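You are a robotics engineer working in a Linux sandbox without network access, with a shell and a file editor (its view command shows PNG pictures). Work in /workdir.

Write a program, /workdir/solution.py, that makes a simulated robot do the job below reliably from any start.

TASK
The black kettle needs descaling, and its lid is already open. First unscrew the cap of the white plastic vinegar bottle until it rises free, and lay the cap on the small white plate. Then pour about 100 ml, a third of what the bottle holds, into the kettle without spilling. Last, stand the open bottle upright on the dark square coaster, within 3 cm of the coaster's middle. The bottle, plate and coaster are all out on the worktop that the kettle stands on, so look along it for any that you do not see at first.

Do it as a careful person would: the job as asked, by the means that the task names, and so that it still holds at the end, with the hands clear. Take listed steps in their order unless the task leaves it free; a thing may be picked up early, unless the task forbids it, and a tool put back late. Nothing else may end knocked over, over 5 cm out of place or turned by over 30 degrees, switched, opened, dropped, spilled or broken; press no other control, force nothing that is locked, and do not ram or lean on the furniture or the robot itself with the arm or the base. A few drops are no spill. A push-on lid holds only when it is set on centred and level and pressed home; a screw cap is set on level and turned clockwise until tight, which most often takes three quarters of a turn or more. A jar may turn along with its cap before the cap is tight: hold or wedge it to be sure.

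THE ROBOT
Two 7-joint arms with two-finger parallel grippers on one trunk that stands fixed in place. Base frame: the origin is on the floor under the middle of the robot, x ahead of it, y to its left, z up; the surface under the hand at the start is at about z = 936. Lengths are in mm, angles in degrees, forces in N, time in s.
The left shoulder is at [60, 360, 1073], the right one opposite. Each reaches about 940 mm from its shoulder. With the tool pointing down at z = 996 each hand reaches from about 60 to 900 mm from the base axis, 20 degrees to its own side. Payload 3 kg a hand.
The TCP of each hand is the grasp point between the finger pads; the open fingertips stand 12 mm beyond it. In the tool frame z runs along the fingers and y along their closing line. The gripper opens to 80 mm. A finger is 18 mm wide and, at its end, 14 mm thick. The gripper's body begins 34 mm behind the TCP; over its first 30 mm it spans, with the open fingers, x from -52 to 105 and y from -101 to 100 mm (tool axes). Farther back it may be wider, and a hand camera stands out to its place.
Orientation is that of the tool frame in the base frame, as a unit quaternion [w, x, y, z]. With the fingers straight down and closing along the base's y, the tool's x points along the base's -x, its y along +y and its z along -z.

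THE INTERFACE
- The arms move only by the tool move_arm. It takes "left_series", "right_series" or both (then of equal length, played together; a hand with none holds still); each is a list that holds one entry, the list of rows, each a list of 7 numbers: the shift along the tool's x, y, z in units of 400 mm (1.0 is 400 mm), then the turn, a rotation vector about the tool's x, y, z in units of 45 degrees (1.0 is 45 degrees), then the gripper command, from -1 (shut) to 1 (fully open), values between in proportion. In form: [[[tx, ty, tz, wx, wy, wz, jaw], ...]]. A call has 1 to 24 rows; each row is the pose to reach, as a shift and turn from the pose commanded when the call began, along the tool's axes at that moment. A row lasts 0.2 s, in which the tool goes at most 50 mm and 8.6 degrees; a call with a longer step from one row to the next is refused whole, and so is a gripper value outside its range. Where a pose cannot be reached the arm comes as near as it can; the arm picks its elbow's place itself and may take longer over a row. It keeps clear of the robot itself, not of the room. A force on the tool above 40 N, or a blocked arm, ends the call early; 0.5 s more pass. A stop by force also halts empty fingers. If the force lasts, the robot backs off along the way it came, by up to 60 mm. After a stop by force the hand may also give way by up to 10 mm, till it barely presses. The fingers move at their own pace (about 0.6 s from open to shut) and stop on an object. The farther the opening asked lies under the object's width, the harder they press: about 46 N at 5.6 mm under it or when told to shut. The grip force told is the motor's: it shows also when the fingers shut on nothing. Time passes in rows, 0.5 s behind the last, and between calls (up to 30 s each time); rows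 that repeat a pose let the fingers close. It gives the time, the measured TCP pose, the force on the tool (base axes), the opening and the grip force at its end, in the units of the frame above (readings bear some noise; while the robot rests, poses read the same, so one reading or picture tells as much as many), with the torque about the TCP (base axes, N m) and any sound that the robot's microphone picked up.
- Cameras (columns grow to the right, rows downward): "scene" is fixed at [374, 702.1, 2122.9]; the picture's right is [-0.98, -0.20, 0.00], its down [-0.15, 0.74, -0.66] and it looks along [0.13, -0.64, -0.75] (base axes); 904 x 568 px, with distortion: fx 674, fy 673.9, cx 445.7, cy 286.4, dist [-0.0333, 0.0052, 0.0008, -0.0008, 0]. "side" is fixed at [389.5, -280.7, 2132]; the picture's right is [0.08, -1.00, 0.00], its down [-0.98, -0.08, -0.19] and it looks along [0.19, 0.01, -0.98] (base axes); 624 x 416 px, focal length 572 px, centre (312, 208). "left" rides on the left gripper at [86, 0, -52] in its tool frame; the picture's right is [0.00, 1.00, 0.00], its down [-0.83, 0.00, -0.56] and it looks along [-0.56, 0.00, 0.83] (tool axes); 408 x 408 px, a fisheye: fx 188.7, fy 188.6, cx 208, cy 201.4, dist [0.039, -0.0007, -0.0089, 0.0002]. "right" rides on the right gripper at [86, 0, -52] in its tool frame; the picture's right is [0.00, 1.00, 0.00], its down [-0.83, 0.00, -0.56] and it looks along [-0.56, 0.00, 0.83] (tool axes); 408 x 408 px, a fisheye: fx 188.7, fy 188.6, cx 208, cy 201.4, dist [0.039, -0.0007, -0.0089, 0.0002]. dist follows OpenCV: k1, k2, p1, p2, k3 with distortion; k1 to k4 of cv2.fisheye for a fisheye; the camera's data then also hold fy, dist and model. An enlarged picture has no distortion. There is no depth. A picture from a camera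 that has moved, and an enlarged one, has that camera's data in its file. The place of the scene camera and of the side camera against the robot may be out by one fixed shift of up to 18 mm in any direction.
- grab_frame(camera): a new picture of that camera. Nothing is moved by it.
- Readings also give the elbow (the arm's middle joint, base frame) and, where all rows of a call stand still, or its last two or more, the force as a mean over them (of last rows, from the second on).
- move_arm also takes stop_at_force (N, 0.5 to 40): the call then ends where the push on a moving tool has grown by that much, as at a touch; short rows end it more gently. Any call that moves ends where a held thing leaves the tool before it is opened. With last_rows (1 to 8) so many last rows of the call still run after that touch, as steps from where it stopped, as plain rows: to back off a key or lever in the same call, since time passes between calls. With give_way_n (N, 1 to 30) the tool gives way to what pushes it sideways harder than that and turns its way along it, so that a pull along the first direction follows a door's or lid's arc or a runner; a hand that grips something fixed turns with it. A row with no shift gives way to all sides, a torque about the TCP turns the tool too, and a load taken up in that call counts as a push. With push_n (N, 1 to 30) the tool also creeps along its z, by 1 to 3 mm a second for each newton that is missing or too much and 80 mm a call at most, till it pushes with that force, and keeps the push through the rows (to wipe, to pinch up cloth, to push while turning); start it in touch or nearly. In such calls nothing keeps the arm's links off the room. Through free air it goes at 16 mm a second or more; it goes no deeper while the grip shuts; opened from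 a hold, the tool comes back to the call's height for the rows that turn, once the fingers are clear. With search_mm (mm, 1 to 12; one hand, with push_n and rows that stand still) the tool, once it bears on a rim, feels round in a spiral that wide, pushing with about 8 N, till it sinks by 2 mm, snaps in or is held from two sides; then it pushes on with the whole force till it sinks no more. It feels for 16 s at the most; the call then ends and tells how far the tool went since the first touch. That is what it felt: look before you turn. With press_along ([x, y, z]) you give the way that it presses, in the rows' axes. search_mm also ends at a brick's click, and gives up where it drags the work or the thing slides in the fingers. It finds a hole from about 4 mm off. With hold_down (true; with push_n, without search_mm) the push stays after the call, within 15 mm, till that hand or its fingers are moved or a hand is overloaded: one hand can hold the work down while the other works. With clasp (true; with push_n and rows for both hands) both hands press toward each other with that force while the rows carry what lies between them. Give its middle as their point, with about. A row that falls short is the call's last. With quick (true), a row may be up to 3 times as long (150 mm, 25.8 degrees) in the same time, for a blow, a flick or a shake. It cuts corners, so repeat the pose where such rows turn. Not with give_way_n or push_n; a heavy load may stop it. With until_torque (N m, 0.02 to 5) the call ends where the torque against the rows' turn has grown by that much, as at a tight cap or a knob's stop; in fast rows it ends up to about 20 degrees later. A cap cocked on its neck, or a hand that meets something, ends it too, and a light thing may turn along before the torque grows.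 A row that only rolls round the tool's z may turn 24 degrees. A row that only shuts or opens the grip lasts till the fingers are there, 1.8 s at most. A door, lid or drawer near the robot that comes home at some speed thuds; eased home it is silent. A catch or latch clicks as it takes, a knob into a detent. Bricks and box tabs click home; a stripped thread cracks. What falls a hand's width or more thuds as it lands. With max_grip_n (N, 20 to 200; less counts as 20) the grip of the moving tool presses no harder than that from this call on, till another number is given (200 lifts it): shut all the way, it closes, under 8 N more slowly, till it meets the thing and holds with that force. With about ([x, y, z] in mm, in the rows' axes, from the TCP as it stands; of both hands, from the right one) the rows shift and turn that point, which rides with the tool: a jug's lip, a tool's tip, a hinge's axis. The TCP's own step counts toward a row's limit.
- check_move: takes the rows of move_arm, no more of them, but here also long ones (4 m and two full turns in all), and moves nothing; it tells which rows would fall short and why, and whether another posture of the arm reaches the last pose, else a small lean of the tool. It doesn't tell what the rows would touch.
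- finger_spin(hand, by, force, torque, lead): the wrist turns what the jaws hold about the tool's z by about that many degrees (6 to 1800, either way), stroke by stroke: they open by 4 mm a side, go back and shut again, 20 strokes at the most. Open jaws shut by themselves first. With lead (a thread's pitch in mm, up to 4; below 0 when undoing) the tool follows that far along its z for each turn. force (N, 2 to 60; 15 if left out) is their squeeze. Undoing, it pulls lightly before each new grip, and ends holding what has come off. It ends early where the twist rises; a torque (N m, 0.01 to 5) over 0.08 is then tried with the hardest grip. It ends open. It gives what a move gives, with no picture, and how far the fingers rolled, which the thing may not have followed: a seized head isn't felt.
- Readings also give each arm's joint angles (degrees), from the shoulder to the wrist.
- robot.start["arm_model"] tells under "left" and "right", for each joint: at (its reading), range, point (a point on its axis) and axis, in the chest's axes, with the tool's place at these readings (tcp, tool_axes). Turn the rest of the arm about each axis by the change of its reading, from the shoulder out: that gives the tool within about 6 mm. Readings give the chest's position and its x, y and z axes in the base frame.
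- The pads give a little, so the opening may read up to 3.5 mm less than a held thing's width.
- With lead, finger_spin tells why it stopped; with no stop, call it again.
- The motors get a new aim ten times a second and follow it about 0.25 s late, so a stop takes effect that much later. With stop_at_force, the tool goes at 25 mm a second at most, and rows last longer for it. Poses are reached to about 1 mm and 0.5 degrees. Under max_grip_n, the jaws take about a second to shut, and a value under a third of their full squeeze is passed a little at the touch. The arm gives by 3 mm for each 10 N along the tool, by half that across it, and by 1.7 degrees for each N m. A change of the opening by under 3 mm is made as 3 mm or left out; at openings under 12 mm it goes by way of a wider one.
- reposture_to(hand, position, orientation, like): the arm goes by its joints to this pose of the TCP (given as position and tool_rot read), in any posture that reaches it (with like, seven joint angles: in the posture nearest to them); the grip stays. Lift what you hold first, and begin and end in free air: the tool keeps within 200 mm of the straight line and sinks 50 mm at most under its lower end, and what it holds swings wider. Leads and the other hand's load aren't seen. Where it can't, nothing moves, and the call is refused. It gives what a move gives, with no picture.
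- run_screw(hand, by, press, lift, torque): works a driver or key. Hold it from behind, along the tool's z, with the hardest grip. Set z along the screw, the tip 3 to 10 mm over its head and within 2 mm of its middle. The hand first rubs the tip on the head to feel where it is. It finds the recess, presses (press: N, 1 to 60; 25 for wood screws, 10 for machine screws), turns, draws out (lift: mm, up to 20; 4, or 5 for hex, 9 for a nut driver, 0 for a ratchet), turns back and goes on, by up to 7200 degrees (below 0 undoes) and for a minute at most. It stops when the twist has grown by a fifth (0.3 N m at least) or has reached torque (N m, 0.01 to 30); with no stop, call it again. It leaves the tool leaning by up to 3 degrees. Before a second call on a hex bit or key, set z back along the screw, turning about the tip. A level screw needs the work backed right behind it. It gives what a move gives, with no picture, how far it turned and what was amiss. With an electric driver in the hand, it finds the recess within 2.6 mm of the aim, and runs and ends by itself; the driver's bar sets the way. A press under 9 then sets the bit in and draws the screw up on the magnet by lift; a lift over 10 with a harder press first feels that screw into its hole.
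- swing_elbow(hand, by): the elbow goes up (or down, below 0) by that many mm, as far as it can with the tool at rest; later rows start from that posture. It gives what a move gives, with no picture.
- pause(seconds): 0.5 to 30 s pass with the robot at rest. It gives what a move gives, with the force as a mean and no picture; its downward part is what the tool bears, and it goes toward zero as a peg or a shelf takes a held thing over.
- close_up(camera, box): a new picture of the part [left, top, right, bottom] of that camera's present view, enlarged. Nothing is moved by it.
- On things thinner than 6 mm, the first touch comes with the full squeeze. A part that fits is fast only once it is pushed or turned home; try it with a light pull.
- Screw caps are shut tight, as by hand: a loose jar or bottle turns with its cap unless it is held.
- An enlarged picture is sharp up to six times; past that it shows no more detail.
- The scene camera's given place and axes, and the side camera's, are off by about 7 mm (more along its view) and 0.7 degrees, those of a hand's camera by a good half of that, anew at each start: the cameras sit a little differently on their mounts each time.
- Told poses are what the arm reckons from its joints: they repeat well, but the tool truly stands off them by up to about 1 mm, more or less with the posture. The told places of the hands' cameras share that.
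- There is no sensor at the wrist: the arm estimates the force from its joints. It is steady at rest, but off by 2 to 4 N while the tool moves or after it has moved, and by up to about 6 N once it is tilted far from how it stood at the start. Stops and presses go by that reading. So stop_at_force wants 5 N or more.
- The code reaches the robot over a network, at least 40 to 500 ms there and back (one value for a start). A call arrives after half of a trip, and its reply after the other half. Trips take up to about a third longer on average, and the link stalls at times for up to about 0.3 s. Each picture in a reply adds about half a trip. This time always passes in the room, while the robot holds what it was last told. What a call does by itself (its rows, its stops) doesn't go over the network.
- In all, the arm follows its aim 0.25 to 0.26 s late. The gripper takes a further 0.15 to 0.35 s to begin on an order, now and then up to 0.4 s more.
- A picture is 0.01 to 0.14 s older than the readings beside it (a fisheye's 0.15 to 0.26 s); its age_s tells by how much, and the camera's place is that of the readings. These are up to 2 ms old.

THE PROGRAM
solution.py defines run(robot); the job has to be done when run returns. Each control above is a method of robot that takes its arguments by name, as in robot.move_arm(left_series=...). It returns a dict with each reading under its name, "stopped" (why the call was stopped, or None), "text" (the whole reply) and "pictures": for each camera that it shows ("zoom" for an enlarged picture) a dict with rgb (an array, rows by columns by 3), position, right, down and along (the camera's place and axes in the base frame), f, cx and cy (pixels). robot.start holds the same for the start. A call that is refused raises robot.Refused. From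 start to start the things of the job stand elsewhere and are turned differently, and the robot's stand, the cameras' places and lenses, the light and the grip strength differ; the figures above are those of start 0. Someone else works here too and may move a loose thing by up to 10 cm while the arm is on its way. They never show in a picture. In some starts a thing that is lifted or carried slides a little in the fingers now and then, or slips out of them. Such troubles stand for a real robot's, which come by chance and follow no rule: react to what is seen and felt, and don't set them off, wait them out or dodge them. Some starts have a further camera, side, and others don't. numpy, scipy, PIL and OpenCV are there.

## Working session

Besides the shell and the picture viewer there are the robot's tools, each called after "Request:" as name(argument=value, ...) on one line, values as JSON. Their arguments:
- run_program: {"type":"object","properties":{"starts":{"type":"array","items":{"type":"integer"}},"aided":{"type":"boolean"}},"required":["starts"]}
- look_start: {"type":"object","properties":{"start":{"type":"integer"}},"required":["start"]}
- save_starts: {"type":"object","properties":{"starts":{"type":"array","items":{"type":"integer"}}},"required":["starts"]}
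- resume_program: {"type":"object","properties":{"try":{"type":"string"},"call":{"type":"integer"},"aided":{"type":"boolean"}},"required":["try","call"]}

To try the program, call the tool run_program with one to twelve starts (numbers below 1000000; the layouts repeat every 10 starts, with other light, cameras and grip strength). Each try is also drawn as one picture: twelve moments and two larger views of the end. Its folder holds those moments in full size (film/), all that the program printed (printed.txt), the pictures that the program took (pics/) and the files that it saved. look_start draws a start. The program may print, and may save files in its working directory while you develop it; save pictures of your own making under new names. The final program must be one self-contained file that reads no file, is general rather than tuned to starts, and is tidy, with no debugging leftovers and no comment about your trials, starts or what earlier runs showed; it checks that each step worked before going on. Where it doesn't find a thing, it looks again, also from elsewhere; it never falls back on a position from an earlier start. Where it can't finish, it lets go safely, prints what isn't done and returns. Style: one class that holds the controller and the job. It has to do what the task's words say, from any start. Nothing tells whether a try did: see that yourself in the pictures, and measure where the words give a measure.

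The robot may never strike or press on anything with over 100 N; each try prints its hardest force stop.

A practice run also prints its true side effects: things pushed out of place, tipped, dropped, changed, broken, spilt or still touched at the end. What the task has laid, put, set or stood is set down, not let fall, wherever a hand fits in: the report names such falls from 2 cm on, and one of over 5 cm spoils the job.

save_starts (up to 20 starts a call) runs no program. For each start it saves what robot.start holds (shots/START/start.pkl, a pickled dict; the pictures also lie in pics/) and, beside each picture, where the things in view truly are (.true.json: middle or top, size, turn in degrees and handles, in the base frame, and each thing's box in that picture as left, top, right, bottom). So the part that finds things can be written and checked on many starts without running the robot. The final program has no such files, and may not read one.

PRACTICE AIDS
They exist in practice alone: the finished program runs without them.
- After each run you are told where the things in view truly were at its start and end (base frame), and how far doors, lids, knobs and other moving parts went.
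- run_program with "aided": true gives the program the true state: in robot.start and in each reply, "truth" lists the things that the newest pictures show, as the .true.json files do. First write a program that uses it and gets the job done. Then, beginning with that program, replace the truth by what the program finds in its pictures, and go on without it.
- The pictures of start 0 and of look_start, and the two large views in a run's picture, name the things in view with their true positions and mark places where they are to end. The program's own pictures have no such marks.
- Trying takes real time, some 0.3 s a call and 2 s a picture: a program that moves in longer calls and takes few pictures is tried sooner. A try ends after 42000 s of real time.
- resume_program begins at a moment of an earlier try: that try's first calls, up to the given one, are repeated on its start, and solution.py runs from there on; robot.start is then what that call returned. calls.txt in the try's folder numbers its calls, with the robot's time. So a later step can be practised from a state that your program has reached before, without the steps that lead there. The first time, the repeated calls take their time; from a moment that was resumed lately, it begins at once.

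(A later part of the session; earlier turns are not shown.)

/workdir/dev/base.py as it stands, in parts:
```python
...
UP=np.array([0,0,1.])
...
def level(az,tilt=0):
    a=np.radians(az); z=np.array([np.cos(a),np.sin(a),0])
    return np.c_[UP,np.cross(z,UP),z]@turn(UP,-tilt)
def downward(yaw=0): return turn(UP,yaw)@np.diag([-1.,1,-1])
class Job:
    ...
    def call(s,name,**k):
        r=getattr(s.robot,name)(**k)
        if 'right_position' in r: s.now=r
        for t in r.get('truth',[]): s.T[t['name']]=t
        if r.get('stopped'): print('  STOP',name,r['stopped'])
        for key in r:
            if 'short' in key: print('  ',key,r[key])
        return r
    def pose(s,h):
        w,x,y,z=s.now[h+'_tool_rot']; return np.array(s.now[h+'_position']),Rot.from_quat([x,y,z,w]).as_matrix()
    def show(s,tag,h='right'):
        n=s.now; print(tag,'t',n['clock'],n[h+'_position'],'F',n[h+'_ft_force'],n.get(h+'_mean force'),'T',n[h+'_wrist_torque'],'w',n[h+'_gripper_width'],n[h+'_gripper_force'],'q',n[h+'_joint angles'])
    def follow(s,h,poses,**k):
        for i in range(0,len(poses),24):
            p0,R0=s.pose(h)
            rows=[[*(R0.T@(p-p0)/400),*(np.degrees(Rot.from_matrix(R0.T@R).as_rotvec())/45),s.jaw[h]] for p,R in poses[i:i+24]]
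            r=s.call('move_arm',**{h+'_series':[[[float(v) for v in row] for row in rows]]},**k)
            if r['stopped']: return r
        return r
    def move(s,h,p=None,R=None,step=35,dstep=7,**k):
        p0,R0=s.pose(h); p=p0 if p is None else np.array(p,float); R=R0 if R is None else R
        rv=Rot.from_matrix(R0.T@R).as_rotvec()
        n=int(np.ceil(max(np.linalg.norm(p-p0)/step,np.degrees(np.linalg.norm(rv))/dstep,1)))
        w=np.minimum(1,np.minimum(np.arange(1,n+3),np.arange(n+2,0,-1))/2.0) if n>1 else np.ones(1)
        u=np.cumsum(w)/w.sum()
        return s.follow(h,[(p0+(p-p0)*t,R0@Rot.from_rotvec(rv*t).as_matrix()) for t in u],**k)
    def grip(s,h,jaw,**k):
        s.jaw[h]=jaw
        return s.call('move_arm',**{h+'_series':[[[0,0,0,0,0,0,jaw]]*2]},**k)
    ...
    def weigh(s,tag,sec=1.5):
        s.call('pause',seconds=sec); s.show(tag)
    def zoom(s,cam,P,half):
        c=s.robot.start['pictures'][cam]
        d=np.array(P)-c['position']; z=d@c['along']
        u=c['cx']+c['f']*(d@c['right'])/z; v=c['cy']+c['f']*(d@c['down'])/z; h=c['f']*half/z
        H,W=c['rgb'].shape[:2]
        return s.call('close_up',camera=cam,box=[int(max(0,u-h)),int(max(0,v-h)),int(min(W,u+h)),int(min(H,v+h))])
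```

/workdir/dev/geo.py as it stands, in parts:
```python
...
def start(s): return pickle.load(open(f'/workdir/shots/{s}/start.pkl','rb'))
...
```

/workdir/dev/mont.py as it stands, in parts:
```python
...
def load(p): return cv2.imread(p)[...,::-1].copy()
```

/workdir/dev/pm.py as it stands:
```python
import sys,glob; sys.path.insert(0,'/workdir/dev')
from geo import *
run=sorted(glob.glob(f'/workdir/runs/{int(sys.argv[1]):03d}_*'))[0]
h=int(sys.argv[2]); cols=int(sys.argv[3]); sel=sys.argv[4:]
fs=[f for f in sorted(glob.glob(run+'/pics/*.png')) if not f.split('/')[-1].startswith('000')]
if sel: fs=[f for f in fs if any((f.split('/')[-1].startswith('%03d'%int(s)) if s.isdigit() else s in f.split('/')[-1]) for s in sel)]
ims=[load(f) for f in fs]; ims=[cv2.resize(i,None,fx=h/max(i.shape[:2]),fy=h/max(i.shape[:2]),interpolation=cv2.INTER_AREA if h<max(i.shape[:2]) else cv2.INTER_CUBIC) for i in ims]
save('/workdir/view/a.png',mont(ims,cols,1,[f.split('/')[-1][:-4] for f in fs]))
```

View /workdir/view/a.png

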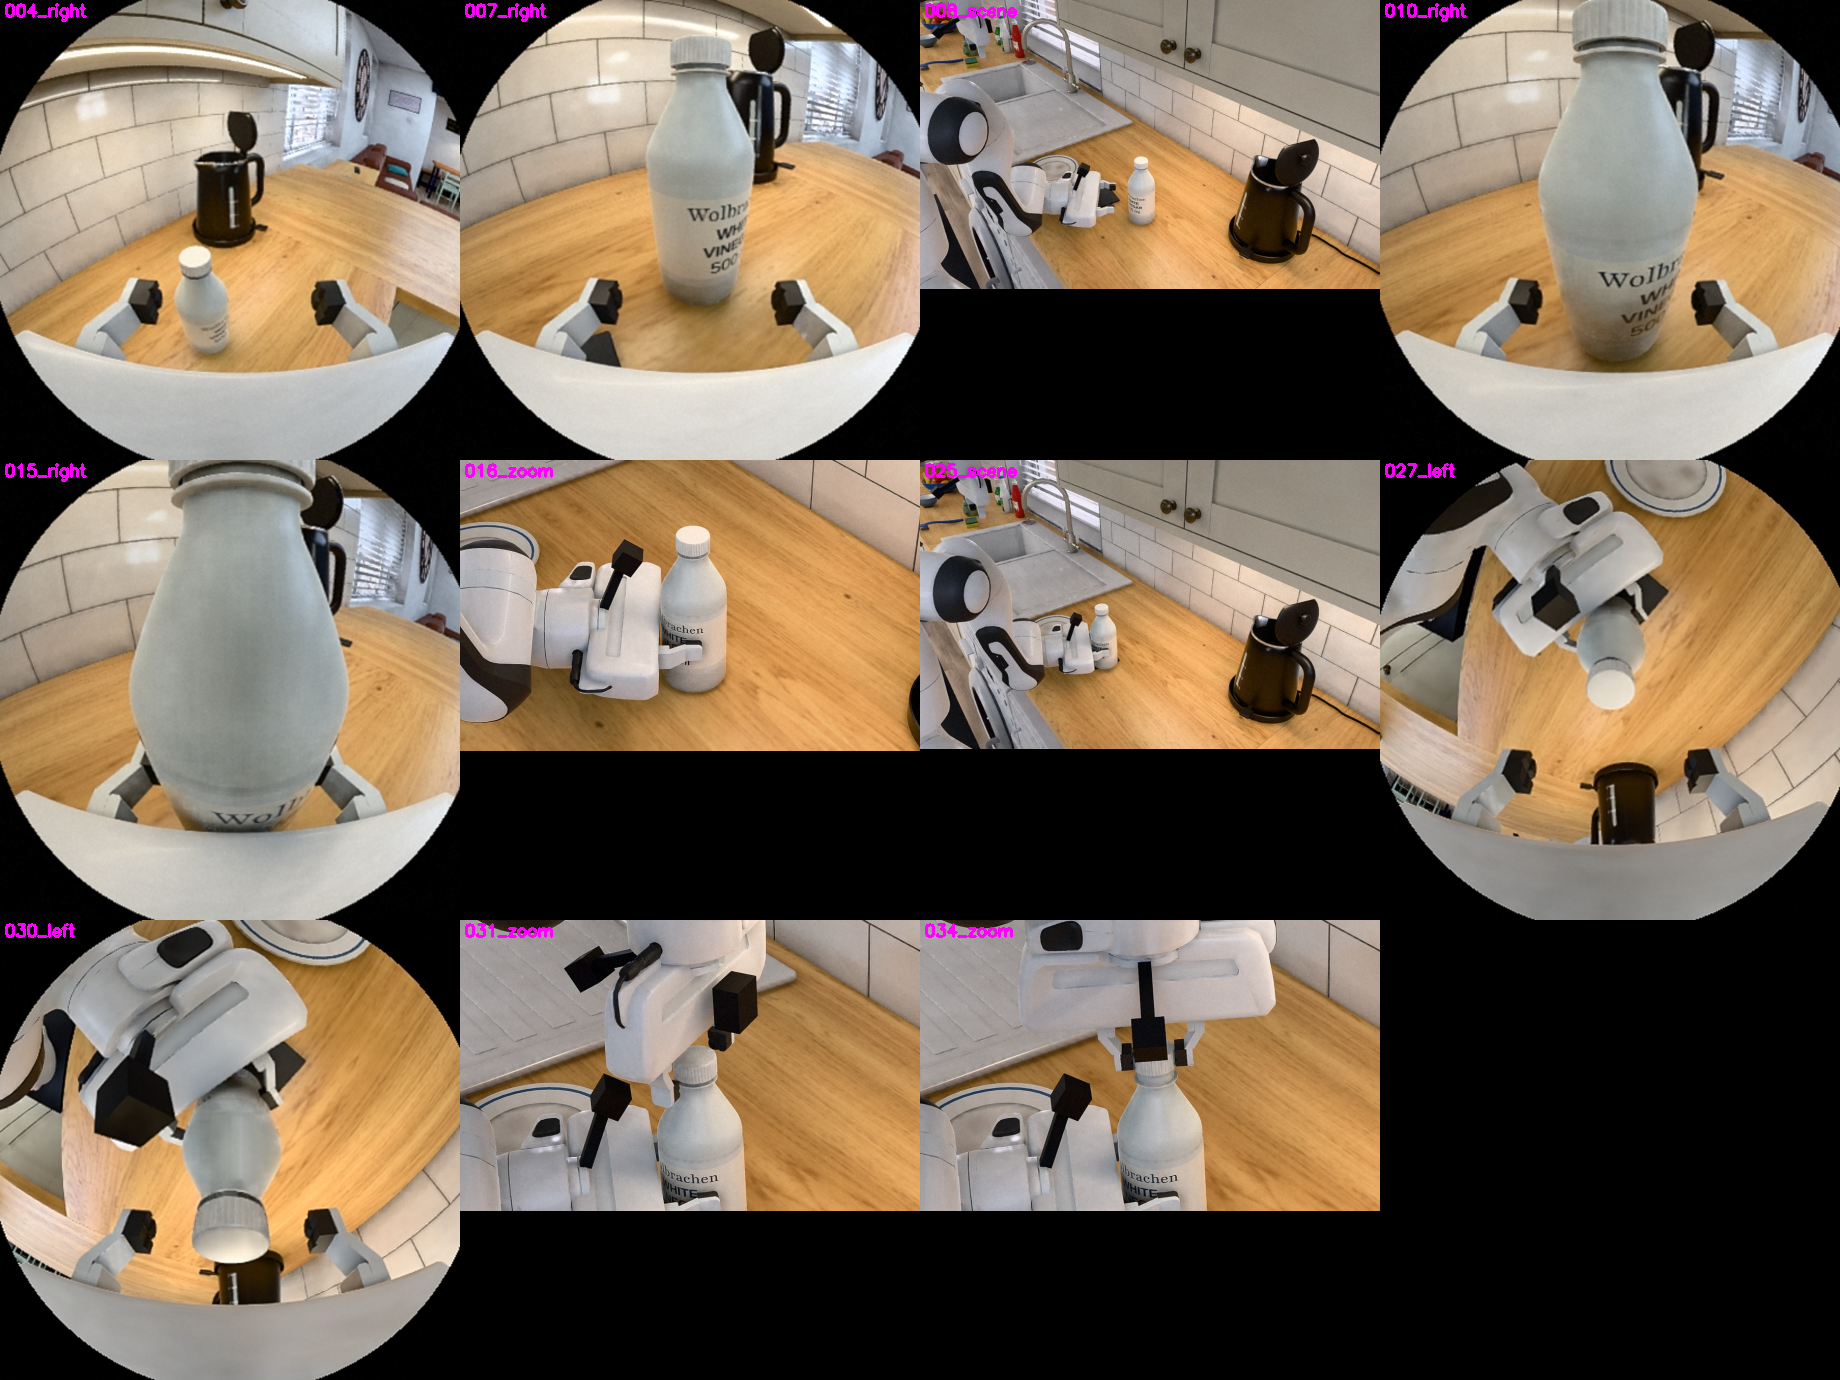

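```bash
cd /workdir; cat > dev/e2.py <<'E'
def run(robot):
    j=Job(robot); T=j.T; j.jaw={'left':-1,'right':-1}
    robot.start['pictures']['scene']=j.call('grab_frame',camera='scene')['pictures']['scene']
    p,RL=j.pose('left')
    j.move('left',p+UP*50,step=15); j.show('up','left')
    j.call('grab_frame',camera='left')
    P=np.array([489,74,936.])
    j.move('left',P+UP*250,downward(0)); 
    j.move('left',P+UP*45,downward(0)); j.show('over plate','left')
    j.call('grab_frame',camera='left')
    j.move('left',P+UP*10,step=4,stop_at_force=5); j.show('touch','left')
    j.grip('left',0.4); j.move('left',P+UP*100); j.call('grab_frame',camera='left'); print(j.T['lid'])
    j.move('left',[380,250,1330],downward(0))
    K=np.array([795,-540.6,1148]); az=-100
    n=level(az,90)[:,0]; d=level(az)[:,2]
    def at(t,back,hi):
        R=level(az,t); lip=K-n*back-d*10+UP*hi
        return lip-R[:,0]*118-d*4,R
    p,R=j.pose('right')
    j.move('right',p+UP*30,step=10); j.weigh('lifted')
    j.move('right',*at(0,190,140),step=25,dstep=5); j.weigh('t0')
    j.call('grab_frame',camera='right'); j.call('grab_frame',camera='scene')
    def step(t,back,hi,reps=1,pic=False):
        j.move('right',*at(t,back,hi),step=12,dstep=3)
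        for i in range(reps):
            j.call('pause',seconds=1); n_=j.now
            print('tilt',t,n_['clock'],n_['right_mean force'],n_['right_wrist_torque'],n_['right_gripper_width'],n_['right_joint angles'] if i==0 else '')
            if pic and i==0: j.zoom('scene',K+UP*30,110)
    step(30,125,125); step(60,55,75); step(66,25,58); step(70,12,52,3,True)
    j.call('grab_frame',camera='right'); j.call('grab_frame',camera='scene')
    for t in (72,74,76): step(t,12,52,2)
    for t in (78,80,82,84,86): step(t,12,52,5,True)
    step(70,12,52,3,True); step(66,25,58); step(70,12,52,3); step(60,55,75); step(30,125,125); step(0,190,140)
    print(j.T['white vinegar bottle'])
E
cat dev/base.py dev/e2.py > solution.py
```

```text
(no output)
```

Request:
resume_program(try="003_start6", call=27, aided=true)

```text
start 6: the program ran to its end; ended at 197 s after 91 calls; force stops 0; side effects: white vinegar is still touched; picture: runs/004_start6/film.png
truly, at the start (base frame, mm): white vinegar bottle middle [591.0, -279.0, 1030.0], turned -79.0 degrees; used plate middle [489.0, 74.0, 944.0], turned 71.0 degrees; electric kettle middle [787.0, -571.0, 1050.0], turned -105.0 degrees; slate coaster middle [540.0, -130.0, 939.0], turned 83.0 degrees; lid middle [591.0, -279.0, 1119.0], turned -79.0 degrees
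truly, at the end (base frame, mm): white vinegar bottle middle [610.0, -497.0, 1194.0], turned -145.0 degrees; used plate middle [489.0, 73.0, 944.0], turned 71.0 degrees; electric kettle middle [787.0, -571.0, 1050.0], turned -105.0 degrees; slate coaster middle [540.0, -130.0, 939.0], turned 83.0 degrees; kettle lid middle [782.0, -592.0, 1208.0], turned to 81.9 degrees (shut 0.0, open 82.0); kettle switch middle [687.0, -569.0, 974.0], turned to 0.0 degrees (shut 0.0, open 14.0); kettle base middle [795.0, -540.0, 947.0], turned -105.0 degrees; kettle base cord middle [907.0, -717.0, 975.0]; lid middle [489.0, 74.0, 952.0], turned 172.0 degrees
truly, parts that move: kettle switch turns from 0 (shut) to 14 (open) degrees: 0 at the start, 0 to 0 on the way, 0 at the end; tumble dryer programme dial turns from 0 (shut) to 300 (open) degrees: -0 at the start, -0 to -0 on the way, -0 at the end; washing machine start button slides from 0 (shut) to 2 (open) mm: -0 at the start, -0 to -0 on the way, -0 at the end; kettle lid turns from 0 (shut) to 82 (open) degrees: 82 at the start, 81.9 to 82 on the way, 81.9 at the end; washing machine power button slides from 0 (shut) to 2 (open) mm: -0 at the start, -0 to -0 on the way, -0 at the end; washing machine programme dial turns from 0 (shut) to 315 (open) degrees: -0 at the start, -0 to -0 on the way, -0 at the end
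7, -0.13] 67.0 
tilt 78 129.7 [2.17, 1.74, -2.78] [-0.36, -0.34, -0.14] 67.0 
tilt 80 132.2 [1.17, 0.92, -3.58] [-0.38, -0.32, -0.01] 67.0 [6.3, 23.0, 1.1, 95.2, -82.0, 105.4, -140.5]
tilt 80 134.1 [1.17, 0.94, -3.6] [-0.39, -0.34, -0.02] 67.1 
tilt 80 135.7 [1.21, 0.94, -3.6] [-0.4, -0.34, -0.01] 67.1 
tilt 80 137.3 [1.22, 0.94, -3.6] [-0.38, -0.34, -0.02] 67.1 
tilt 80 139.0 [1.22, 0.93, -3.61] [-0.4, -0.35, -0.02] 67.1 
tilt 82 141.5 [0.92, 2.15, -3.81] [-0.4, -0.52, 0.14] 67.1 [6.4, 22.5, 1.2, 95.4, -82.0, 105.6, -142.9]
tilt 82 143.3 [0.93, 2.14, -3.82] [-0.39, -0.52, 0.15] 67.1 
tilt 82 145.0 [0.91, 2.15, -3.81] [-0.41, -0.51, 0.16] 67.1 
tilt 82 146.6 [0.9, 2.14, -3.81] [-0.41, -0.51, 0.14] 67.1 
tilt 82 148.3 [0.89, 2.17, -3.82] [-0.39, -0.51, 0.15] 67.1 
tilt 84 150.8 [1.27, 1.23, -4.71] [-0.42, -0.43, 0.01] 67.1 [6.3, 22.3, 1.2, 95.1, -82.0, 105.6, -145.4]
tilt 84 152.6 [1.28, 1.23, -4.59] [-0.44, -0.45, 0.01] 67.1 
tilt 84 154.3 [1.26, 1.24, -4.54] [-0.43, -0.43, 0.0] 67.1 
tilt 84 155.9 [1.25, 1.22, -4.5] [-0.43, -0.43, 0.03] 67.1 
tilt 84 157.5 [1.25, 1.21, -4.49] [-0.42, -0.46, 0.02] 67.1 
tilt 86 160.0 [0.92, 1.85, -3.14] [-0.41, -0.37, -0.02] 67.0 [6.3, 21.9, 1.1, 95.2, -82.2, 105.6, -147.5]
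tilt 86 161.9 [0.92, 1.84, -3.04] [-0.41, -0.37, -0.03] 67.0 
tilt 86 163.5 [0.92, 1.85, -2.99] [-0.41, -0.37, -0.02] 67.0 
tilt 86 165.2 [0.91, 1.87, -2.96] [-0.4, -0.38, -0.01] 67.0 
tilt 86 166.8 [0.92, 1.87, -2.94] [-0.4, -0.39, -0.02] 67.0 
tilt 70 170.7 [1.37, 2.11, -3.69] [-0.41, -0.43, -0.05] 67.0 [6.5, 25.0, 0.7, 94.8, -81.5, 105.2, -129.2]
tilt 70 172.5 [1.38, 2.12, -3.69] [-0.4, -0.45, -0.06] 67.0 
tilt 70 174.2 [1.39, 2.11, -3.68] [-0.39, -0.42, -0.06] 67.0 
tilt 66 177.3 [1.33, 1.1, -3.47] [-0.37, -0.38, 0.06] 67.0 [6.7, 23.3, 0.8, 97.5, -81.2, 104.7, -124.2]
tilt 70 180.4 [1.21, 1.84, -3.68] [-0.43, -0.37, 0.0] 67.0 [6.6, 24.8, 0.6, 95.1, -81.6, 104.7, -128.9]
tilt 70 182.0 [1.2, 1.83, -3.68] [-0.41, -0.38, 0.0] 67.0 
tilt 70 183.6 [1.22, 1.83, -3.68] [-0.43, -0.37, 0.01] 67.0 
tilt 60 187.1 [1.43, 2.28, -3.11] [-0.36, -0.37, -0.12] 67.0 [7.5, 19.4, 0.7, 102.4, -80.5, 105.8, -117.2]
tilt 30 192.0 [1.9, 3.06, -3.22] [-0.47, -0.3, 0.04] 67.0 [8.5, 14.4, 0.4, 108.3, -79.5, 105.8, -85.5]
tilt 0 196.7 [1.41, 3.06, -3.02] [-0.37, -0.29, 0.05] 67.0 [9.2, 13.8, -0.1, 109.2, -79.1, 106.0, -55.4]
{'name': 'white vinegar bottle', 'centre': [610.0, -497.0, 1194.0], 'size': [72.0, 72.0, 188.0], 'yaw': -145.0, 'tilt': 1, 'foot_top_z': [1099.0, 1289.0]}
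```

```bash
cd /workdir; head -34 runs/004_start6/printed.txt | cut -c1-200; python3 dev/pm.py 4 460 4
```

```text
up t 63.0 [539.8, -168.3, 1187.5] F [2.9, 1.8, -1.5] None T [-0.03, 0.33, -0.11] w 34.6 50.8 q [55.1, 34.2, -12.6, 53.1, 6.9, 92.5, 104.8]
over plate t 68.3 [488.9, 74.7, 981.4] F [1.4, 2.3, 2.7] None T [-0.29, 0.17, 0.11] w 34.6 50.6 q [45.7, 1.1, -12.1, 131.4, 0.2, 47.6, 33.6]
  STOP move_arm stopped in row 9 (left hand): the force on the tool changed by as much as was asked; the commanded pose now lies on the row's line, as far along as the tool got
touch t 71.0 [488.8, 74.5, 956.5] F [1.2, 0.2, 3.4] None T [0.05, 0.22, 0.19] w 34.6 50.6 q [45.4, 3.6, -11.8, 132.6, 1.0, 44.0, 33.0]
{'name': 'lid', 'centre': [489.0, 74.0, 952.0], 'size': [36.0, 36.0, 16.0], 'yaw': 172.0, 'tilt': 0, 'foot_top_z': [944.0, 960.0]}
lifted t 81.3 [536.7, -167.4, 1042.0] F [0.0, -2.0, -2.5] [0.01, -1.98, -2.51] T [-0.05, 0.09, 0.26] w 67.0 49.1 q [23.5, -0.7, 18.0, 147.2, -110.5, 77.6, -31.0]
t0 t 87.7 [611.0, -493.9, 1169.6] F [1.2, 2.0, -4.3] [1.19, 1.99, -4.25] T [-0.33, -0.28, -0.04] w 67.0 49.4 q [7.6, 13.8, 1.7, 109.3, -79.5, 106.2, -55.4]
tilt 30 93.1 [0.47, 1.86, -3.3] [-0.35, -0.19, 0.02] 67.0 [7.3, 14.6, 1.9, 108.0, -79.8, 106.3, -85.8]
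tilt 60 97.8 [1.34, 3.04, -3.5] [-0.39, -0.34, -0.01] 67.1 [6.6, 18.8, 1.7, 103.0, -80.7, 105.3, -116.6]
tilt 66 101.0 [0.87, 0.91, -3.08] [-0.33, -0.25, 0.07] 67.1 [6.3, 23.7, 1.3, 96.9, -81.2, 105.4, -124.2]
tilt 70 104.1 [1.08, 2.28, -3.91] [-0.34, -0.42, -0.03] 67.1 [6.1, 25.0, 1.1, 94.9, -81.7, 105.1, -129.1]
tilt 70 106.0 [1.48, 2.01, -3.06] [-0.31, -0.42, -0.02] 67.1 
tilt 70 107.6 [1.47, 2.0, -3.08] [-0.32, -0.43, 0.0] 67.1 
tilt 72 110.5 [1.44, 1.22, -3.37] [-0.5, -0.45, -0.12] 67.0 [6.2, 24.6, 1.1, 95.0, -81.8, 105.2, -131.0]
tilt 72 112.2 [1.42, 1.22, -3.37] [-0.52, -0.45, -0.12] 67.0 
tilt 74 114.7 [1.41, 1.36, -4.82] [-0.6, -0.38, -0.03] 67.0 [6.2, 24.1, 1.1, 95.3, -81.8, 105.3, -134.0]
tilt 74 116.3 [1.4, 1.36, -4.83] [-0.6, -0.37, -0.02] 67.0 
tilt 76 118.8 [1.07, 1.64, -3.85] [-0.24, -0.37, -0.03] 67.0 [6.2, 23.3, 1.2, 95.7, -81.9, 104.8, -135.8]
tilt 76 120.5 [1.06, 1.64, -3.83] [-0.25, -0.36, -0.01] 67.0 
tilt 78 123.0 [2.19, 1.74, -2.8] [-0.37, -0.37, -0.14] 67.0 [6.3, 23.2, 1.1, 95.4, -81.9, 105.4, -138.1]
tilt 78 124.8 [2.17, 1.72, -2.79] [-0.36, -0.36, -0.14] 67.0 
tilt 78 126.5 [2.15, 1.73, -2.77] [-0.33, -0.36, -0.15] 67.0 
tilt 78 128.1 [2.17, 1.74, -2.78] [-0.35, -0.37, -0.13] 67.0 
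tilt 78 129.7 [2.17, 1.74, -2.78] [-0.36, -0.34, -0.14] 67.0 
tilt 80 132.2 [1.17, 0.92, -3.58] [-0.38, -0.32, -0.01] 67.0 [6.3, 23.0, 1.1, 95.2, -82.0, 105.4, -140.5]
tilt 80 134.1 [1.17, 0.94, -3.6] [-0.39, -0.34, -0.02] 67.1 
tilt 80 135.7 [1.21, 0.94, -3.6] [-0.4, -0.34, -0.01] 67.1 
tilt 80 137.3 [1.22, 0.94, -3.6] [-0.38, -0.34, -0.02] 67.1 
tilt 80 139.0 [1.22, 0.93, -3.61] [-0.4, -0.35, -0.02] 67.1 
tilt 82 141.5 [0.92, 2.15, -3.81] [-0.4, -0.52, 0.14] 67.1 [6.4, 22.5, 1.2, 95.4, -82.0, 105.6, -142.9]
tilt 82 143.3 [0.93, 2.14, -3.82] [-0.39, -0.52, 0.15] 67.1 
tilt 82 145.0 [0.91, 2.15, -3.81] [-0.41, -0.51, 0.16] 67.1 
tilt 82 146.6 [0.9, 2.14, -3.81] [-0.41, -0.51, 0.14] 67.1 
tilt 82 148.3 [0.89, 2.17, -3.82] [-0.39, -0.51, 0.15] 67.1 
```

View /workdir/view/a.png

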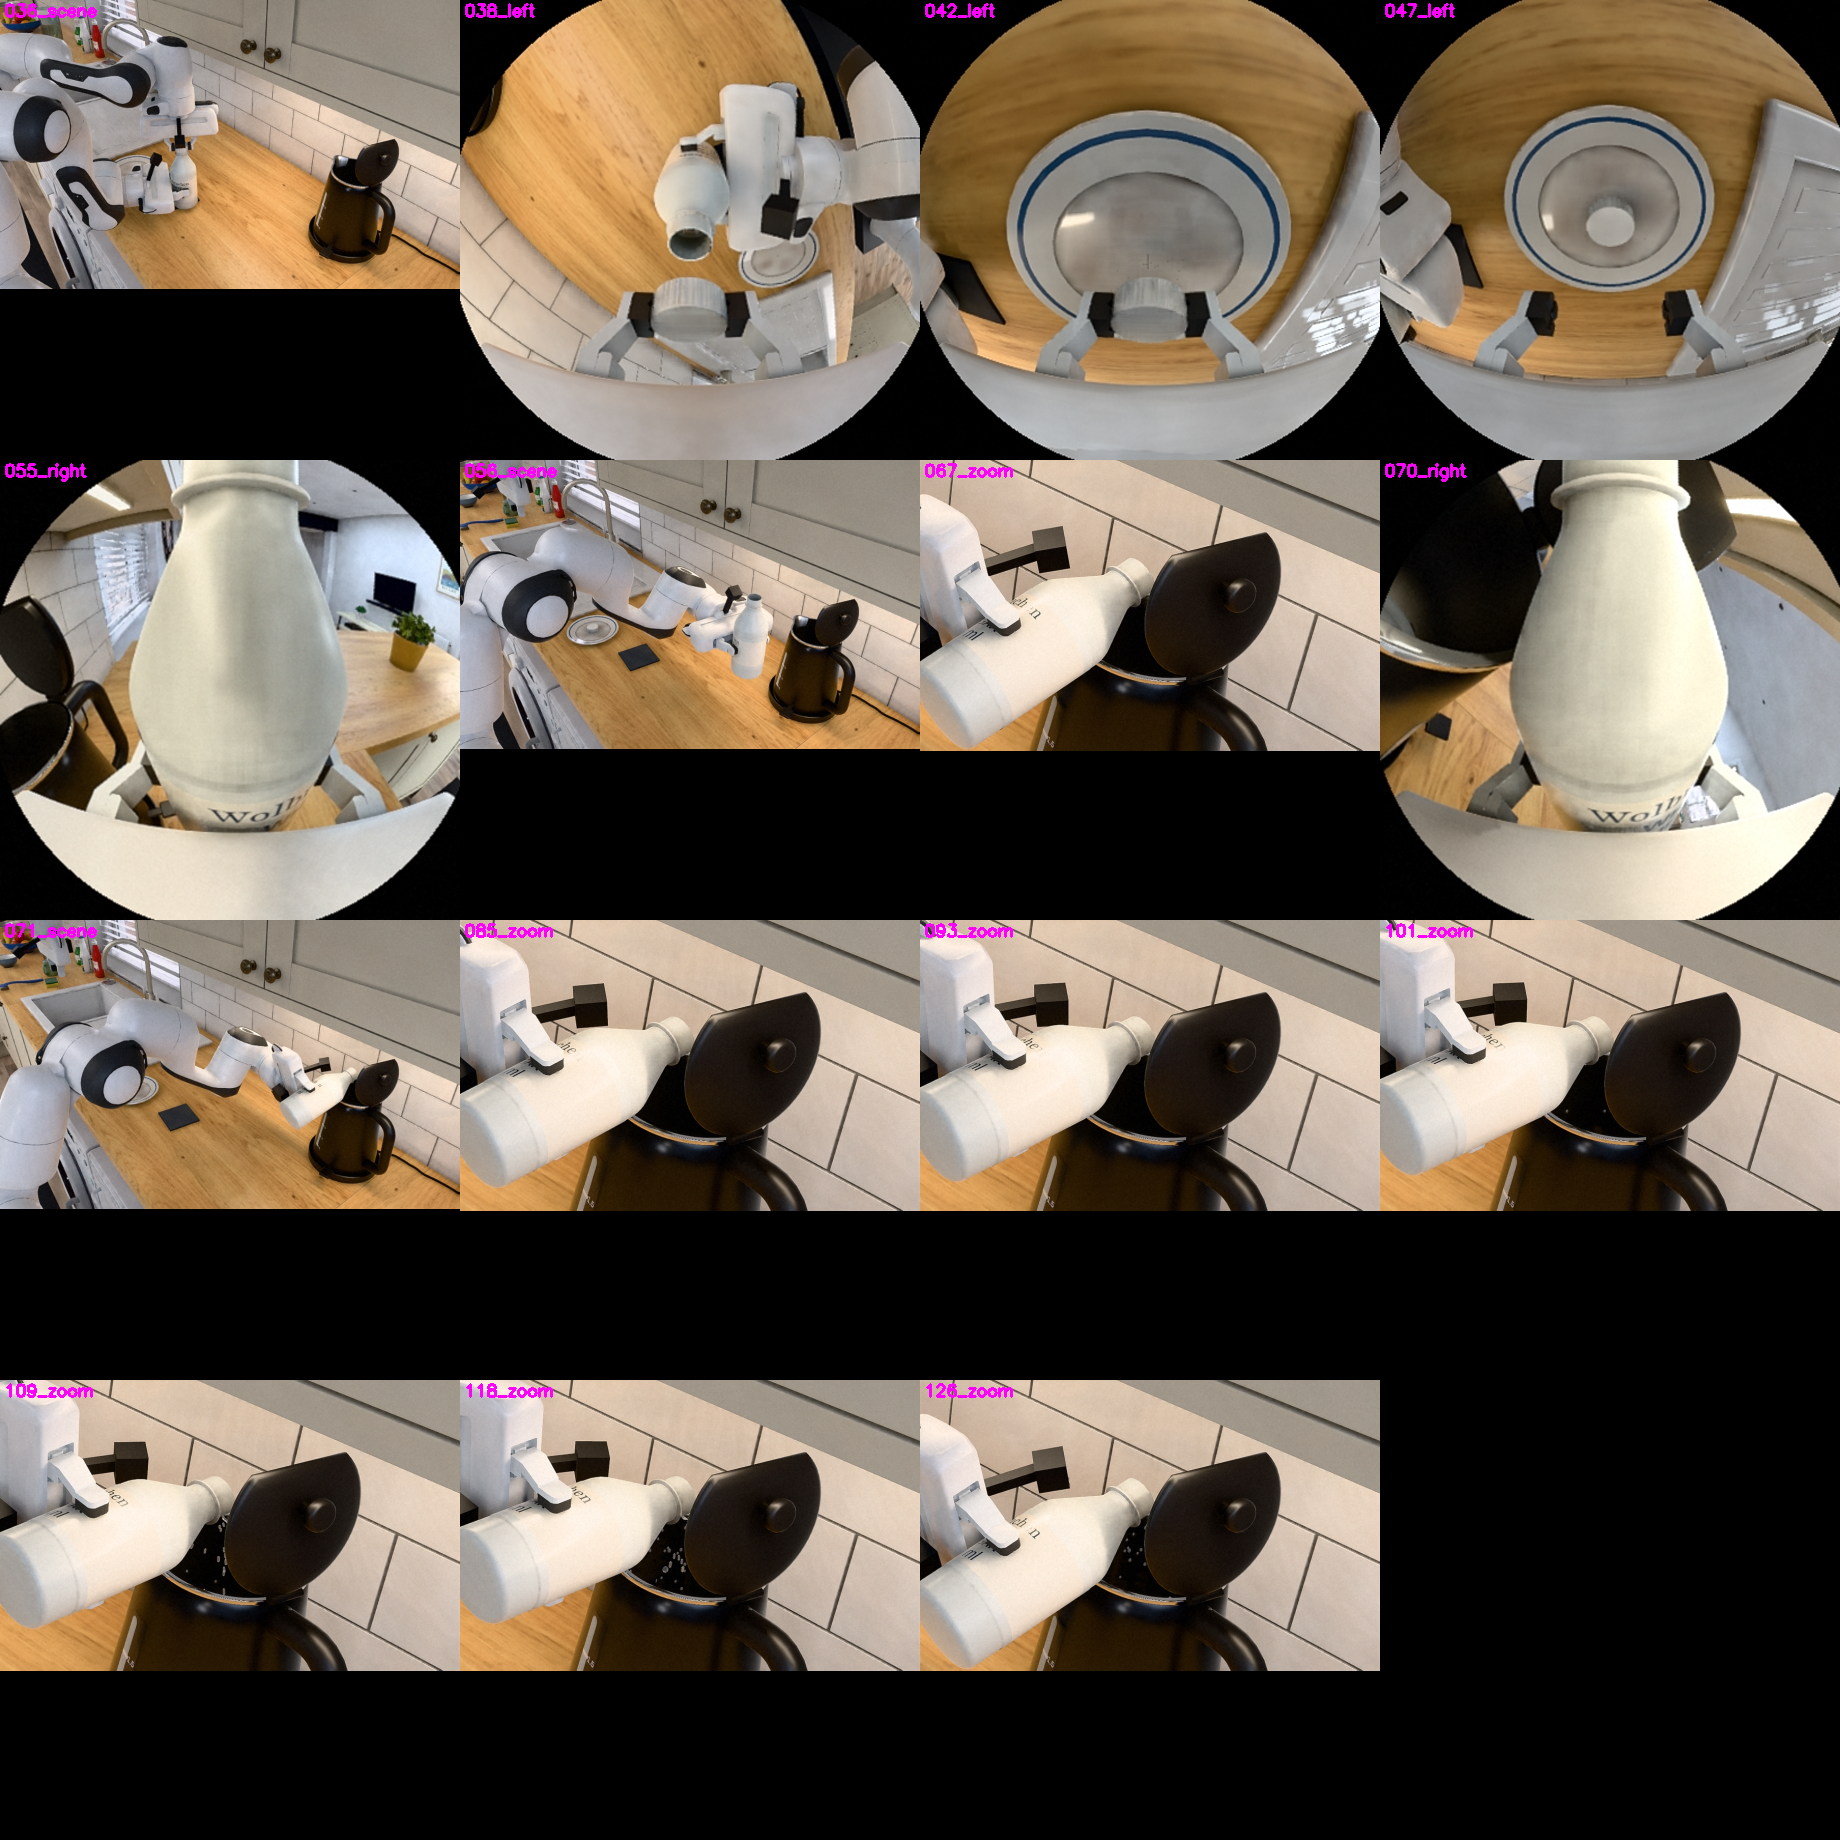

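```bash
cd /workdir; sed -n 44,58p runs/004_start6/calls.txt | tr '\n' ';'; cat > dev/e3.py <<'E'
import json
def run(robot):
    j=Job(robot); j.jaw={'left':1,'right':-1}; L=[]
    def rec(tag):
        n=j.now; p,R=j.pose('right'); t=np.degrees(np.arctan2(np.hypot(*R[:2,0]),R[2,0]))
        L.append([tag,n['clock'],t,n['right_ft_force'],n.get('right_mean force'),n['right_wrist_torque'],n['right_joint angles'],n['right_position']])
    def roll(d,still=0):
        j.call('move_arm',right_series=[[[0,0,0,0,0,-d/45,-1]]*(1+still)]); rec('roll%g'%d)
    def wait(n,sec=0.5):
        for i in range(n): j.call('pause',seconds=sec); rec('p')
    wait(2)
    for d in (1,1,-1,-1,2,-2,0.3,0.3,-0.3,-0.3,0,0,4,-4): roll(d); wait(2)
    for d in (1,-1,1,-1): roll(d,3); wait(2)
    roll(7); wait(3); roll(8); wait(40)
    roll(-8); wait(3)
    json.dump(L,open('log.json','w'))
E
cat dev/base.py dev/e3.py > solution.py
```

```text
44 88.1 s grab_frame;45 91.4 s move_arm;46 93.1 s pause;47 96.1 s move_arm;48 97.8 s pause;49 99.4 s move_arm;50 101.0 s pause;51 102.5 s move_arm;52 104.1 s pause;53 104.2 s close_up;54 106.0 s pause;55 107.6 s pause;56 107.8 s grab_frame;57 108.0 s grab_frame;58 108.9 s move_arm;
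```

```bash
cd /workdir; sed -i "s/^    wait(2)$/    j.move('right',j.pose('right')[0]+UP*22+[-5,0,0],step=10); wait(2)/" dev/e3.py; cat dev/base.py dev/e3.py > solution.py
```

```text
(no output)
```

Request:
resume_program(try="004_start6", call=55)

```text
start 6: the program ran to its end; ended at 225 s after 106 calls; force stops 0; side effects: white vinegar tipped; white vinegar is still touched; picture: runs/005_start6/film.png
truly, at the start (base frame, mm): white vinegar bottle middle [591.0, -279.0, 1030.0], turned -79.0 degrees; used plate middle [489.0, 74.0, 944.0], turned 71.0 degrees; electric kettle middle [787.0, -571.0, 1050.0], turned -105.0 degrees; slate coaster middle [540.0, -130.0, 939.0], turned 83.0 degrees; lid middle [591.0, -279.0, 1119.0], turned -79.0 degrees
truly, at the end (base frame, mm): white vinegar bottle middle [694.0, -514.0, 1187.0], turned -113.0 degrees; used plate middle [489.0, 73.0, 944.0], turned 71.0 degrees; electric kettle middle [787.0, -571.0, 1050.0], turned -105.0 degrees; slate coaster middle [540.0, -130.0, 939.0], turned 83.0 degrees; kettle lid middle [782.0, -592.0, 1208.0], turned to 81.9 degrees (shut 0.0, open 82.0); kettle switch middle [687.0, -569.0, 974.0], turned to 0.0 degrees (shut 0.0, open 14.0); kettle base middle [795.0, -540.0, 947.0], turned -105.0 degrees; kettle base cord middle [907.0, -717.0, 975.0]; kettle base plug middle [929.0, -790.0, 1140.0], turned -90.0 degrees; lid middle [489.0, 74.0, 952.0], turned 172.0 degrees
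truly, parts that move: tumble dryer programme dial turns from 0 (shut) to 300 (open) degrees: -0 at the start, -0 to -0 on the way, -0 at the end; washing machine start button slides from 0 (shut) to 2 (open) mm: -0 at the start, -0 to -0 on the way, -0 at the end; kettle switch turns from 0 (shut) to 14 (open) degrees: 0 at the start, 0 to 0 on the way, 0 at the end; washing machine power button slides from 0 (shut) to 2 (open) mm: -0 at the start, -0 to -0 on the way, -0 at the end; washing machine programme dial turns from 0 (shut) to 315 (open) degrees: -0 at the start, -0 to -0 on the way, -0 at the end; kettle lid turns from 0 (shut) to 82 (open) degrees: 82 at the start, 81.9 to 82 on the way, 81.9 at the end
```

```bash
cd /workdir; python3 -c "
import json,glob
L=json.load(open(glob.glob('runs/005*/log.json')[0]))
for i,l in enumerate(L):
    if i>64 or l[0]!='p' or L[i-1][0]=='p': print(l[0],l[1],'%.1f'%l[2],l[3][2],l[4],l[5] if i<64 else '')
"
```

```text
p 110.4 70.2 -3.7 [0.77, 1.94, -3.65] [-0.51, -0.47, 0.1]
p 111.5 70.2 -3.7 [0.75, 1.94, -3.65] [-0.5, -0.47, 0.08]
roll1 112.4 71.3 -4.2 None [-0.61, -0.43, 0.07]
p 114.7 71.3 -4.2 [0.99, 1.65, -4.15] [-0.62, -0.44, 0.09]
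roll1 115.5 71.9 -4.1 None [-0.58, -0.33, 0.03]
p 117.8 71.9 -4.1 [0.61, 1.34, -4.13] [-0.58, -0.33, 0.03]
roll-1 118.6 71.5 -4.1 None [-0.57, -0.34, 0.03]
p 121.0 71.4 -4.1 [0.8, 1.89, -4.09] [-0.57, -0.35, 0.04]
roll-1 121.9 70.1 -3.9 None [-0.47, -0.36, -0.05]
p 124.1 70.2 -4.0 [0.94, 1.44, -3.94] [-0.49, -0.38, -0.03]
roll2 125.0 71.9 -3.6 None [-0.41, -0.29, 0.01]
p 127.2 71.9 -3.6 [0.54, 1.71, -3.6] [-0.44, -0.28, -0.01]
roll-2 128.1 70.3 -4.4 None [-0.49, -0.32, -0.07]
p 130.3 70.3 -4.3 [1.78, 2.0, -4.33] [-0.44, -0.32, -0.06]
roll0.3 131.2 70.3 -4.4 None [-0.46, -0.32, -0.04]
p 133.5 70.3 -4.3 [1.77, 1.99, -4.36] [-0.46, -0.33, -0.05]
roll0.3 134.3 71.0 -4.4 None [-0.49, -0.35, -0.07]
p 136.6 70.9 -4.4 [1.58, 1.84, -4.38] [-0.5, -0.35, -0.06]
roll-0.3 137.4 70.3 -4.9 None [-0.56, -0.32, -0.01]
p 139.7 70.4 -5.1 [0.79, 1.68, -5.12] [-0.56, -0.31, 0.0]
roll-0.3 140.6 70.4 -5.1 None [-0.57, -0.33, -0.01]
p 142.9 70.4 -5.1 [0.77, 1.68, -5.13] [-0.55, -0.34, -0.02]
roll0 143.7 70.4 -5.1 [0.77, 1.67, -5.13] [-0.56, -0.32, 0.01]
p 146.0 70.4 -5.2 [0.74, 1.68, -5.12] [-0.57, -0.32, 0.0]
roll0 146.8 70.4 -5.1 [0.74, 1.68, -5.13] [-0.55, -0.32, 0.0]
p 149.1 70.4 -5.2 [0.75, 1.72, -5.13] [-0.55, -0.32, 0.01]
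roll4 150.0 74.2 -4.3 None [-0.49, -0.38, 0.09]
p 152.3 74.1 -4.2 [1.09, 2.35, -4.21] [-0.47, -0.36, 0.09]
roll-4 153.1 70.3 -3.0 None [-0.37, -0.42, -0.14]
p 155.4 70.3 -3.1 [1.56, 2.13, -3.02] [-0.4, -0.41, -0.12]
roll1 156.8 71.0 -2.8 [0.81, 2.16, -2.81] [-0.41, -0.42, 0.01]
p 159.1 71.0 -2.8 [0.82, 2.19, -2.77] [-0.4, -0.44, 0.02]
roll-1 160.6 70.3 -3.4 [1.35, 2.1, -3.32] [-0.55, -0.36, -0.02]
p 162.8 70.3 -3.4 [1.35, 2.1, -3.35] [-0.53, -0.37, -0.04]
roll1 164.3 71.0 -3.6 [1.69, 2.51, -3.61] [-0.57, -0.4, -0.07]
p 166.6 71.0 -3.6 [1.72, 2.53, -3.6] [-0.55, -0.41, -0.07]
roll-1 168.0 70.4 -3.3 [1.49, 1.92, -3.43] [-0.6, -0.39, -0.05]
p 170.3 70.4 -3.4 [1.48, 1.93, -3.41] [-0.61, -0.38, -0.06]
roll7 171.1 77.2 -3.2 None [-0.46, -0.39, 0.03]
p 173.4 76.9 -3.2 [2.24, 1.52, -3.18] [-0.46, -0.39, 0.05]
p 174.6 76.9 -3.2 [2.23, 1.52, -3.18] [-0.46, -0.38, 0.03]
roll8 175.4 84.8 -4.8 None [-0.58, -0.24, 0.15]
p 177.7 84.9 -4.0 [0.88, 1.26, -4.06] [-0.55, -0.25, 0.1]
p 178.8 84.9 -4.0 [0.88, 1.27, -3.99] [-0.54, -0.27, 0.1]
p 179.9 84.9 -3.9 [0.88, 1.27, -3.93] 
p 181.1 84.9 -3.9 [0.86, 1.26, -3.89] 
p 182.2 84.9 -3.8 [0.87, 1.25, -3.85] 
p 183.4 84.9 -3.8 [0.88, 1.26, -3.83] 
p 184.5 84.9 -3.8 [0.9, 1.26, -3.8] 
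p 185.7 84.9 -3.8 [0.91, 1.26, -3.79] 
p 186.8 84.9 -3.8 [0.9, 1.27, -3.79] 
p 187.9 84.9 -3.8 [0.9, 1.26, -3.79] 
p 189.1 84.9 -3.8 [0.91, 1.25, -3.79] 
p 190.2 84.9 -3.8 [0.92, 1.25, -3.77] 
p 191.3 84.9 -3.8 [0.91, 1.25, -3.77] 
p 192.5 84.9 -3.7 [0.91, 1.25, -3.79] 
p 193.6 84.9 -3.7 [0.91, 1.25, -3.78] 
p 194.7 84.9 -3.8 [0.91, 1.24, -3.77] 
p 195.9 84.9 -3.7 [0.9, 1.23, -3.76] 
p 197.1 84.9 -3.7 [0.89, 1.24, -3.76] 
p 198.2 84.9 -3.8 [0.89, 1.25, -3.76] 
p 199.3 84.9 -3.7 [0.88, 1.26, -3.75] 
p 200.5 84.9 -3.8 [0.89, 1.27, -3.76] 
p 201.6 84.9 -3.8 [0.89, 1.26, -3.78] 
p 202.8 84.9 -3.7 [0.88, 1.25, -3.76] 
p 203.9 84.9 -3.7 [0.87, 1.25, -3.75] 
p 205.0 84.9 -3.7 [0.84, 1.25, -3.74] 
p 206.2 84.9 -3.7 [0.85, 1.26, -3.74] 
p 207.3 84.9 -3.8 [0.82, 1.26, -3.76] 
p 208.5 84.9 -3.8 [0.82, 1.24, -3.76] 
p 209.6 84.9 -3.8 [0.82, 1.25, -3.77] 
p 210.7 84.9 -3.8 [0.8, 1.27, -3.78] 
p 211.9 84.9 -3.8 [0.8, 1.26, -3.77] 
p 213.0 84.9 -3.8 [0.8, 1.29, -3.79] 
p 214.2 84.9 -3.8 [0.79, 1.29, -3.77] 
p 215.3 84.9 -3.8 [0.78, 1.3, -3.78] 
p 216.4 84.9 -3.8 [0.78, 1.3, -3.77] 
p 217.6 84.9 -3.8 [0.78, 1.31, -3.78] 
p 218.7 84.9 -3.7 [0.79, 1.3, -3.8] 
p 219.9 84.9 -3.8 [0.8, 1.28, -3.8] 
p 221.0 84.9 -3.8 [0.8, 1.27, -3.78] 
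roll-8 221.9 77.3 -3.6 None 
p 223.1 77.4 -3.6 [-0.38, 2.38, -3.64] 
p 224.2 77.4 -3.6 [-0.4, 2.37, -3.64] 
p 225.3 77.4 -3.6 [-0.39, 2.37, -3.63] 
```

```bash
cd /workdir; cat > dev/e4.py <<'E'
import json
def run(robot):
    j=Job(robot); j.jaw={'left':1,'right':-1}; L=[]
    K=np.array([795,-540.6,1148]); az=-100
    n=level(az,90)[:,0]; d=level(az)[:,2]
    def at(t,back=12,hi=54):
        R=level(az,t); lip=K-n*back-d*10+UP*hi
        return lip-R[:,0]*118-d*4,R
    def rec(tag):
        n=j.now; p,R=j.pose('right'); t=np.degrees(np.arctan2(np.hypot(*R[:2,0]),R[2,0]))
        if R[2,0]<0: t=np.degrees(np.arccos(R[2,0]))
        L.append([tag,n['clock'],t,n['right_ft_force'],n.get('right_mean force'),n['right_wrist_torque'],n['right_joint angles'],n['right_position']])
    def wait(n):
        for i in range(n): j.call('move_arm',right_series=[[[0,0,0,0,0,0,-1]]]); rec('p')
    def draws(tag,N):
        j.move('right',*at(70),step=10,dstep=3)
        for i in range(N):
            s=2/45*(1 if i%2==0 else -1)
            j.call('move_arm',right_series=[[[0,0,0,0,0,s*2,-1],[0,0,0,0,0,-s,-1],[0,0,0,0,0,s,-1]]]); rec(tag)
    if PRE: draws('before',PRE)
    j.move('right',*at(77),step=10,dstep=3); rec('go'); wait(3)
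    for t,w in STEPS:
        j.follow('right',[at(t)]*4); rec('step'); wait(w)
    j.follow('right',[at(t-5)]*4); rec('back'); wait(3)
    draws('after',200)
    json.dump(L,open('log.json','w'))
E
(echo "PRE=200; STEPS=[(84,30),(88,30)]"; cat dev/base.py dev/e4.py) > solution.py
```

```text
(no output)
```

Request:
resume_program(try="004_start6", call=55)

```text
start 6: the program did not end by itself; ended at 616 s after 429 calls; force stops 0; side effects: white vinegar tipped; white vinegar is still touched; picture: runs/006_start6/film.png
truly, at the start (base frame, mm): white vinegar bottle middle [591.0, -279.0, 1030.0], turned -79.0 degrees; used plate middle [489.0, 74.0, 944.0], turned 71.0 degrees; electric kettle middle [787.0, -571.0, 1050.0], turned -105.0 degrees; slate coaster middle [540.0, -130.0, 939.0], turned 83.0 degrees; lid middle [591.0, -279.0, 1119.0], turned -79.0 degrees
truly, at the end (base frame, mm): white vinegar bottle middle [698.0, -512.0, 1171.0], turned -121.0 degrees; used plate middle [489.0, 73.0, 944.0], turned 71.0 degrees; electric kettle middle [787.0, -571.0, 1050.0], turned -105.0 degrees; slate coaster middle [540.0, -130.0, 939.0], turned 83.0 degrees; kettle lid middle [782.0, -592.0, 1208.0], turned to 81.8 degrees (shut 0.0, open 82.0); kettle switch middle [687.0, -569.0, 974.0], turned to 0.0 degrees (shut 0.0, open 14.0); kettle base middle [795.0, -540.0, 947.0], turned -105.0 degrees; kettle base cord middle [907.0, -717.0, 975.0]; kettle base plug middle [929.0, -790.0, 1140.0], turned -90.0 degrees; lid middle [489.0, 74.0, 952.0], turned 172.0 degrees
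truly, parts that move: kettle switch turns from 0 (shut) to 14 (open) degrees: 0 at the start, 0 to 0 on the way, 0 at the end; tumble dryer programme dial turns from 0 (shut) to 300 (open) degrees: -0 at the start, -0 to -0 on the way, -0 at the end; washing machine start button slides from 0 (shut) to 2 (open) mm: -0 at the start, -0 to -0 on the way, -0 at the end; kettle lid turns from 0 (shut) to 82 (open) degrees: 82 at the start, 81.8 to 82 on the way, 81.8 at the end; washing machine power button slides from 0 (shut) to 2 (open) mm: -0 at the start, -0 to -0 on the way, -0 at the end; washing machine programme dial turns from 0 (shut) to 315 (open) degrees: -0 at the start, -0 to -0 on the way, -0 at the end
```

```bash
cd /workdir; cat > dev/fl.py <<'E'
import json,glob,sys,numpy as np
np.set_printoptions(precision=3,suppress=True,linewidth=200)
L=json.load(open(glob.glob(f'/workdir/runs/{int(sys.argv[1]):03d}*/log.json')[0]))
for tag in ('before','after'):
    X=np.array([l[3]+l[5] for l in L if l[0]==tag])
    if len(X): print(tag,X.mean(0),X.std(0),'ac',np.corrcoef(X[1:,2],X[:-1,2])[0,1]); print(np.corrcoef(X.T)[2])
s=''
for l in L:
    if l[0] in('go','step','back'): s+='\n%s t=%.1f tilt %.2f:'%(l[0],l[1],l[2])
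    if l[0] not in('before','after') and l[4]: s+=' %.2f'%l[4][2]
print(s)
E
python3 dev/fl.py 6
```

```text
Traceback (most recent call last):
  File "/workdir/dev/fl.py", line 3, in <module>
    L=json.load(open(glob.glob(f'/workdir/runs/{int(sys.argv[1]):03d}*/log.json')[0]))
                     ~~~~~~~~~~~~~~~~~~~~~~~~~~~~~~~~~~~~~~~~~~~~~~~~~~~~~~~~~~~~^^^
IndexError: list index out of range
```

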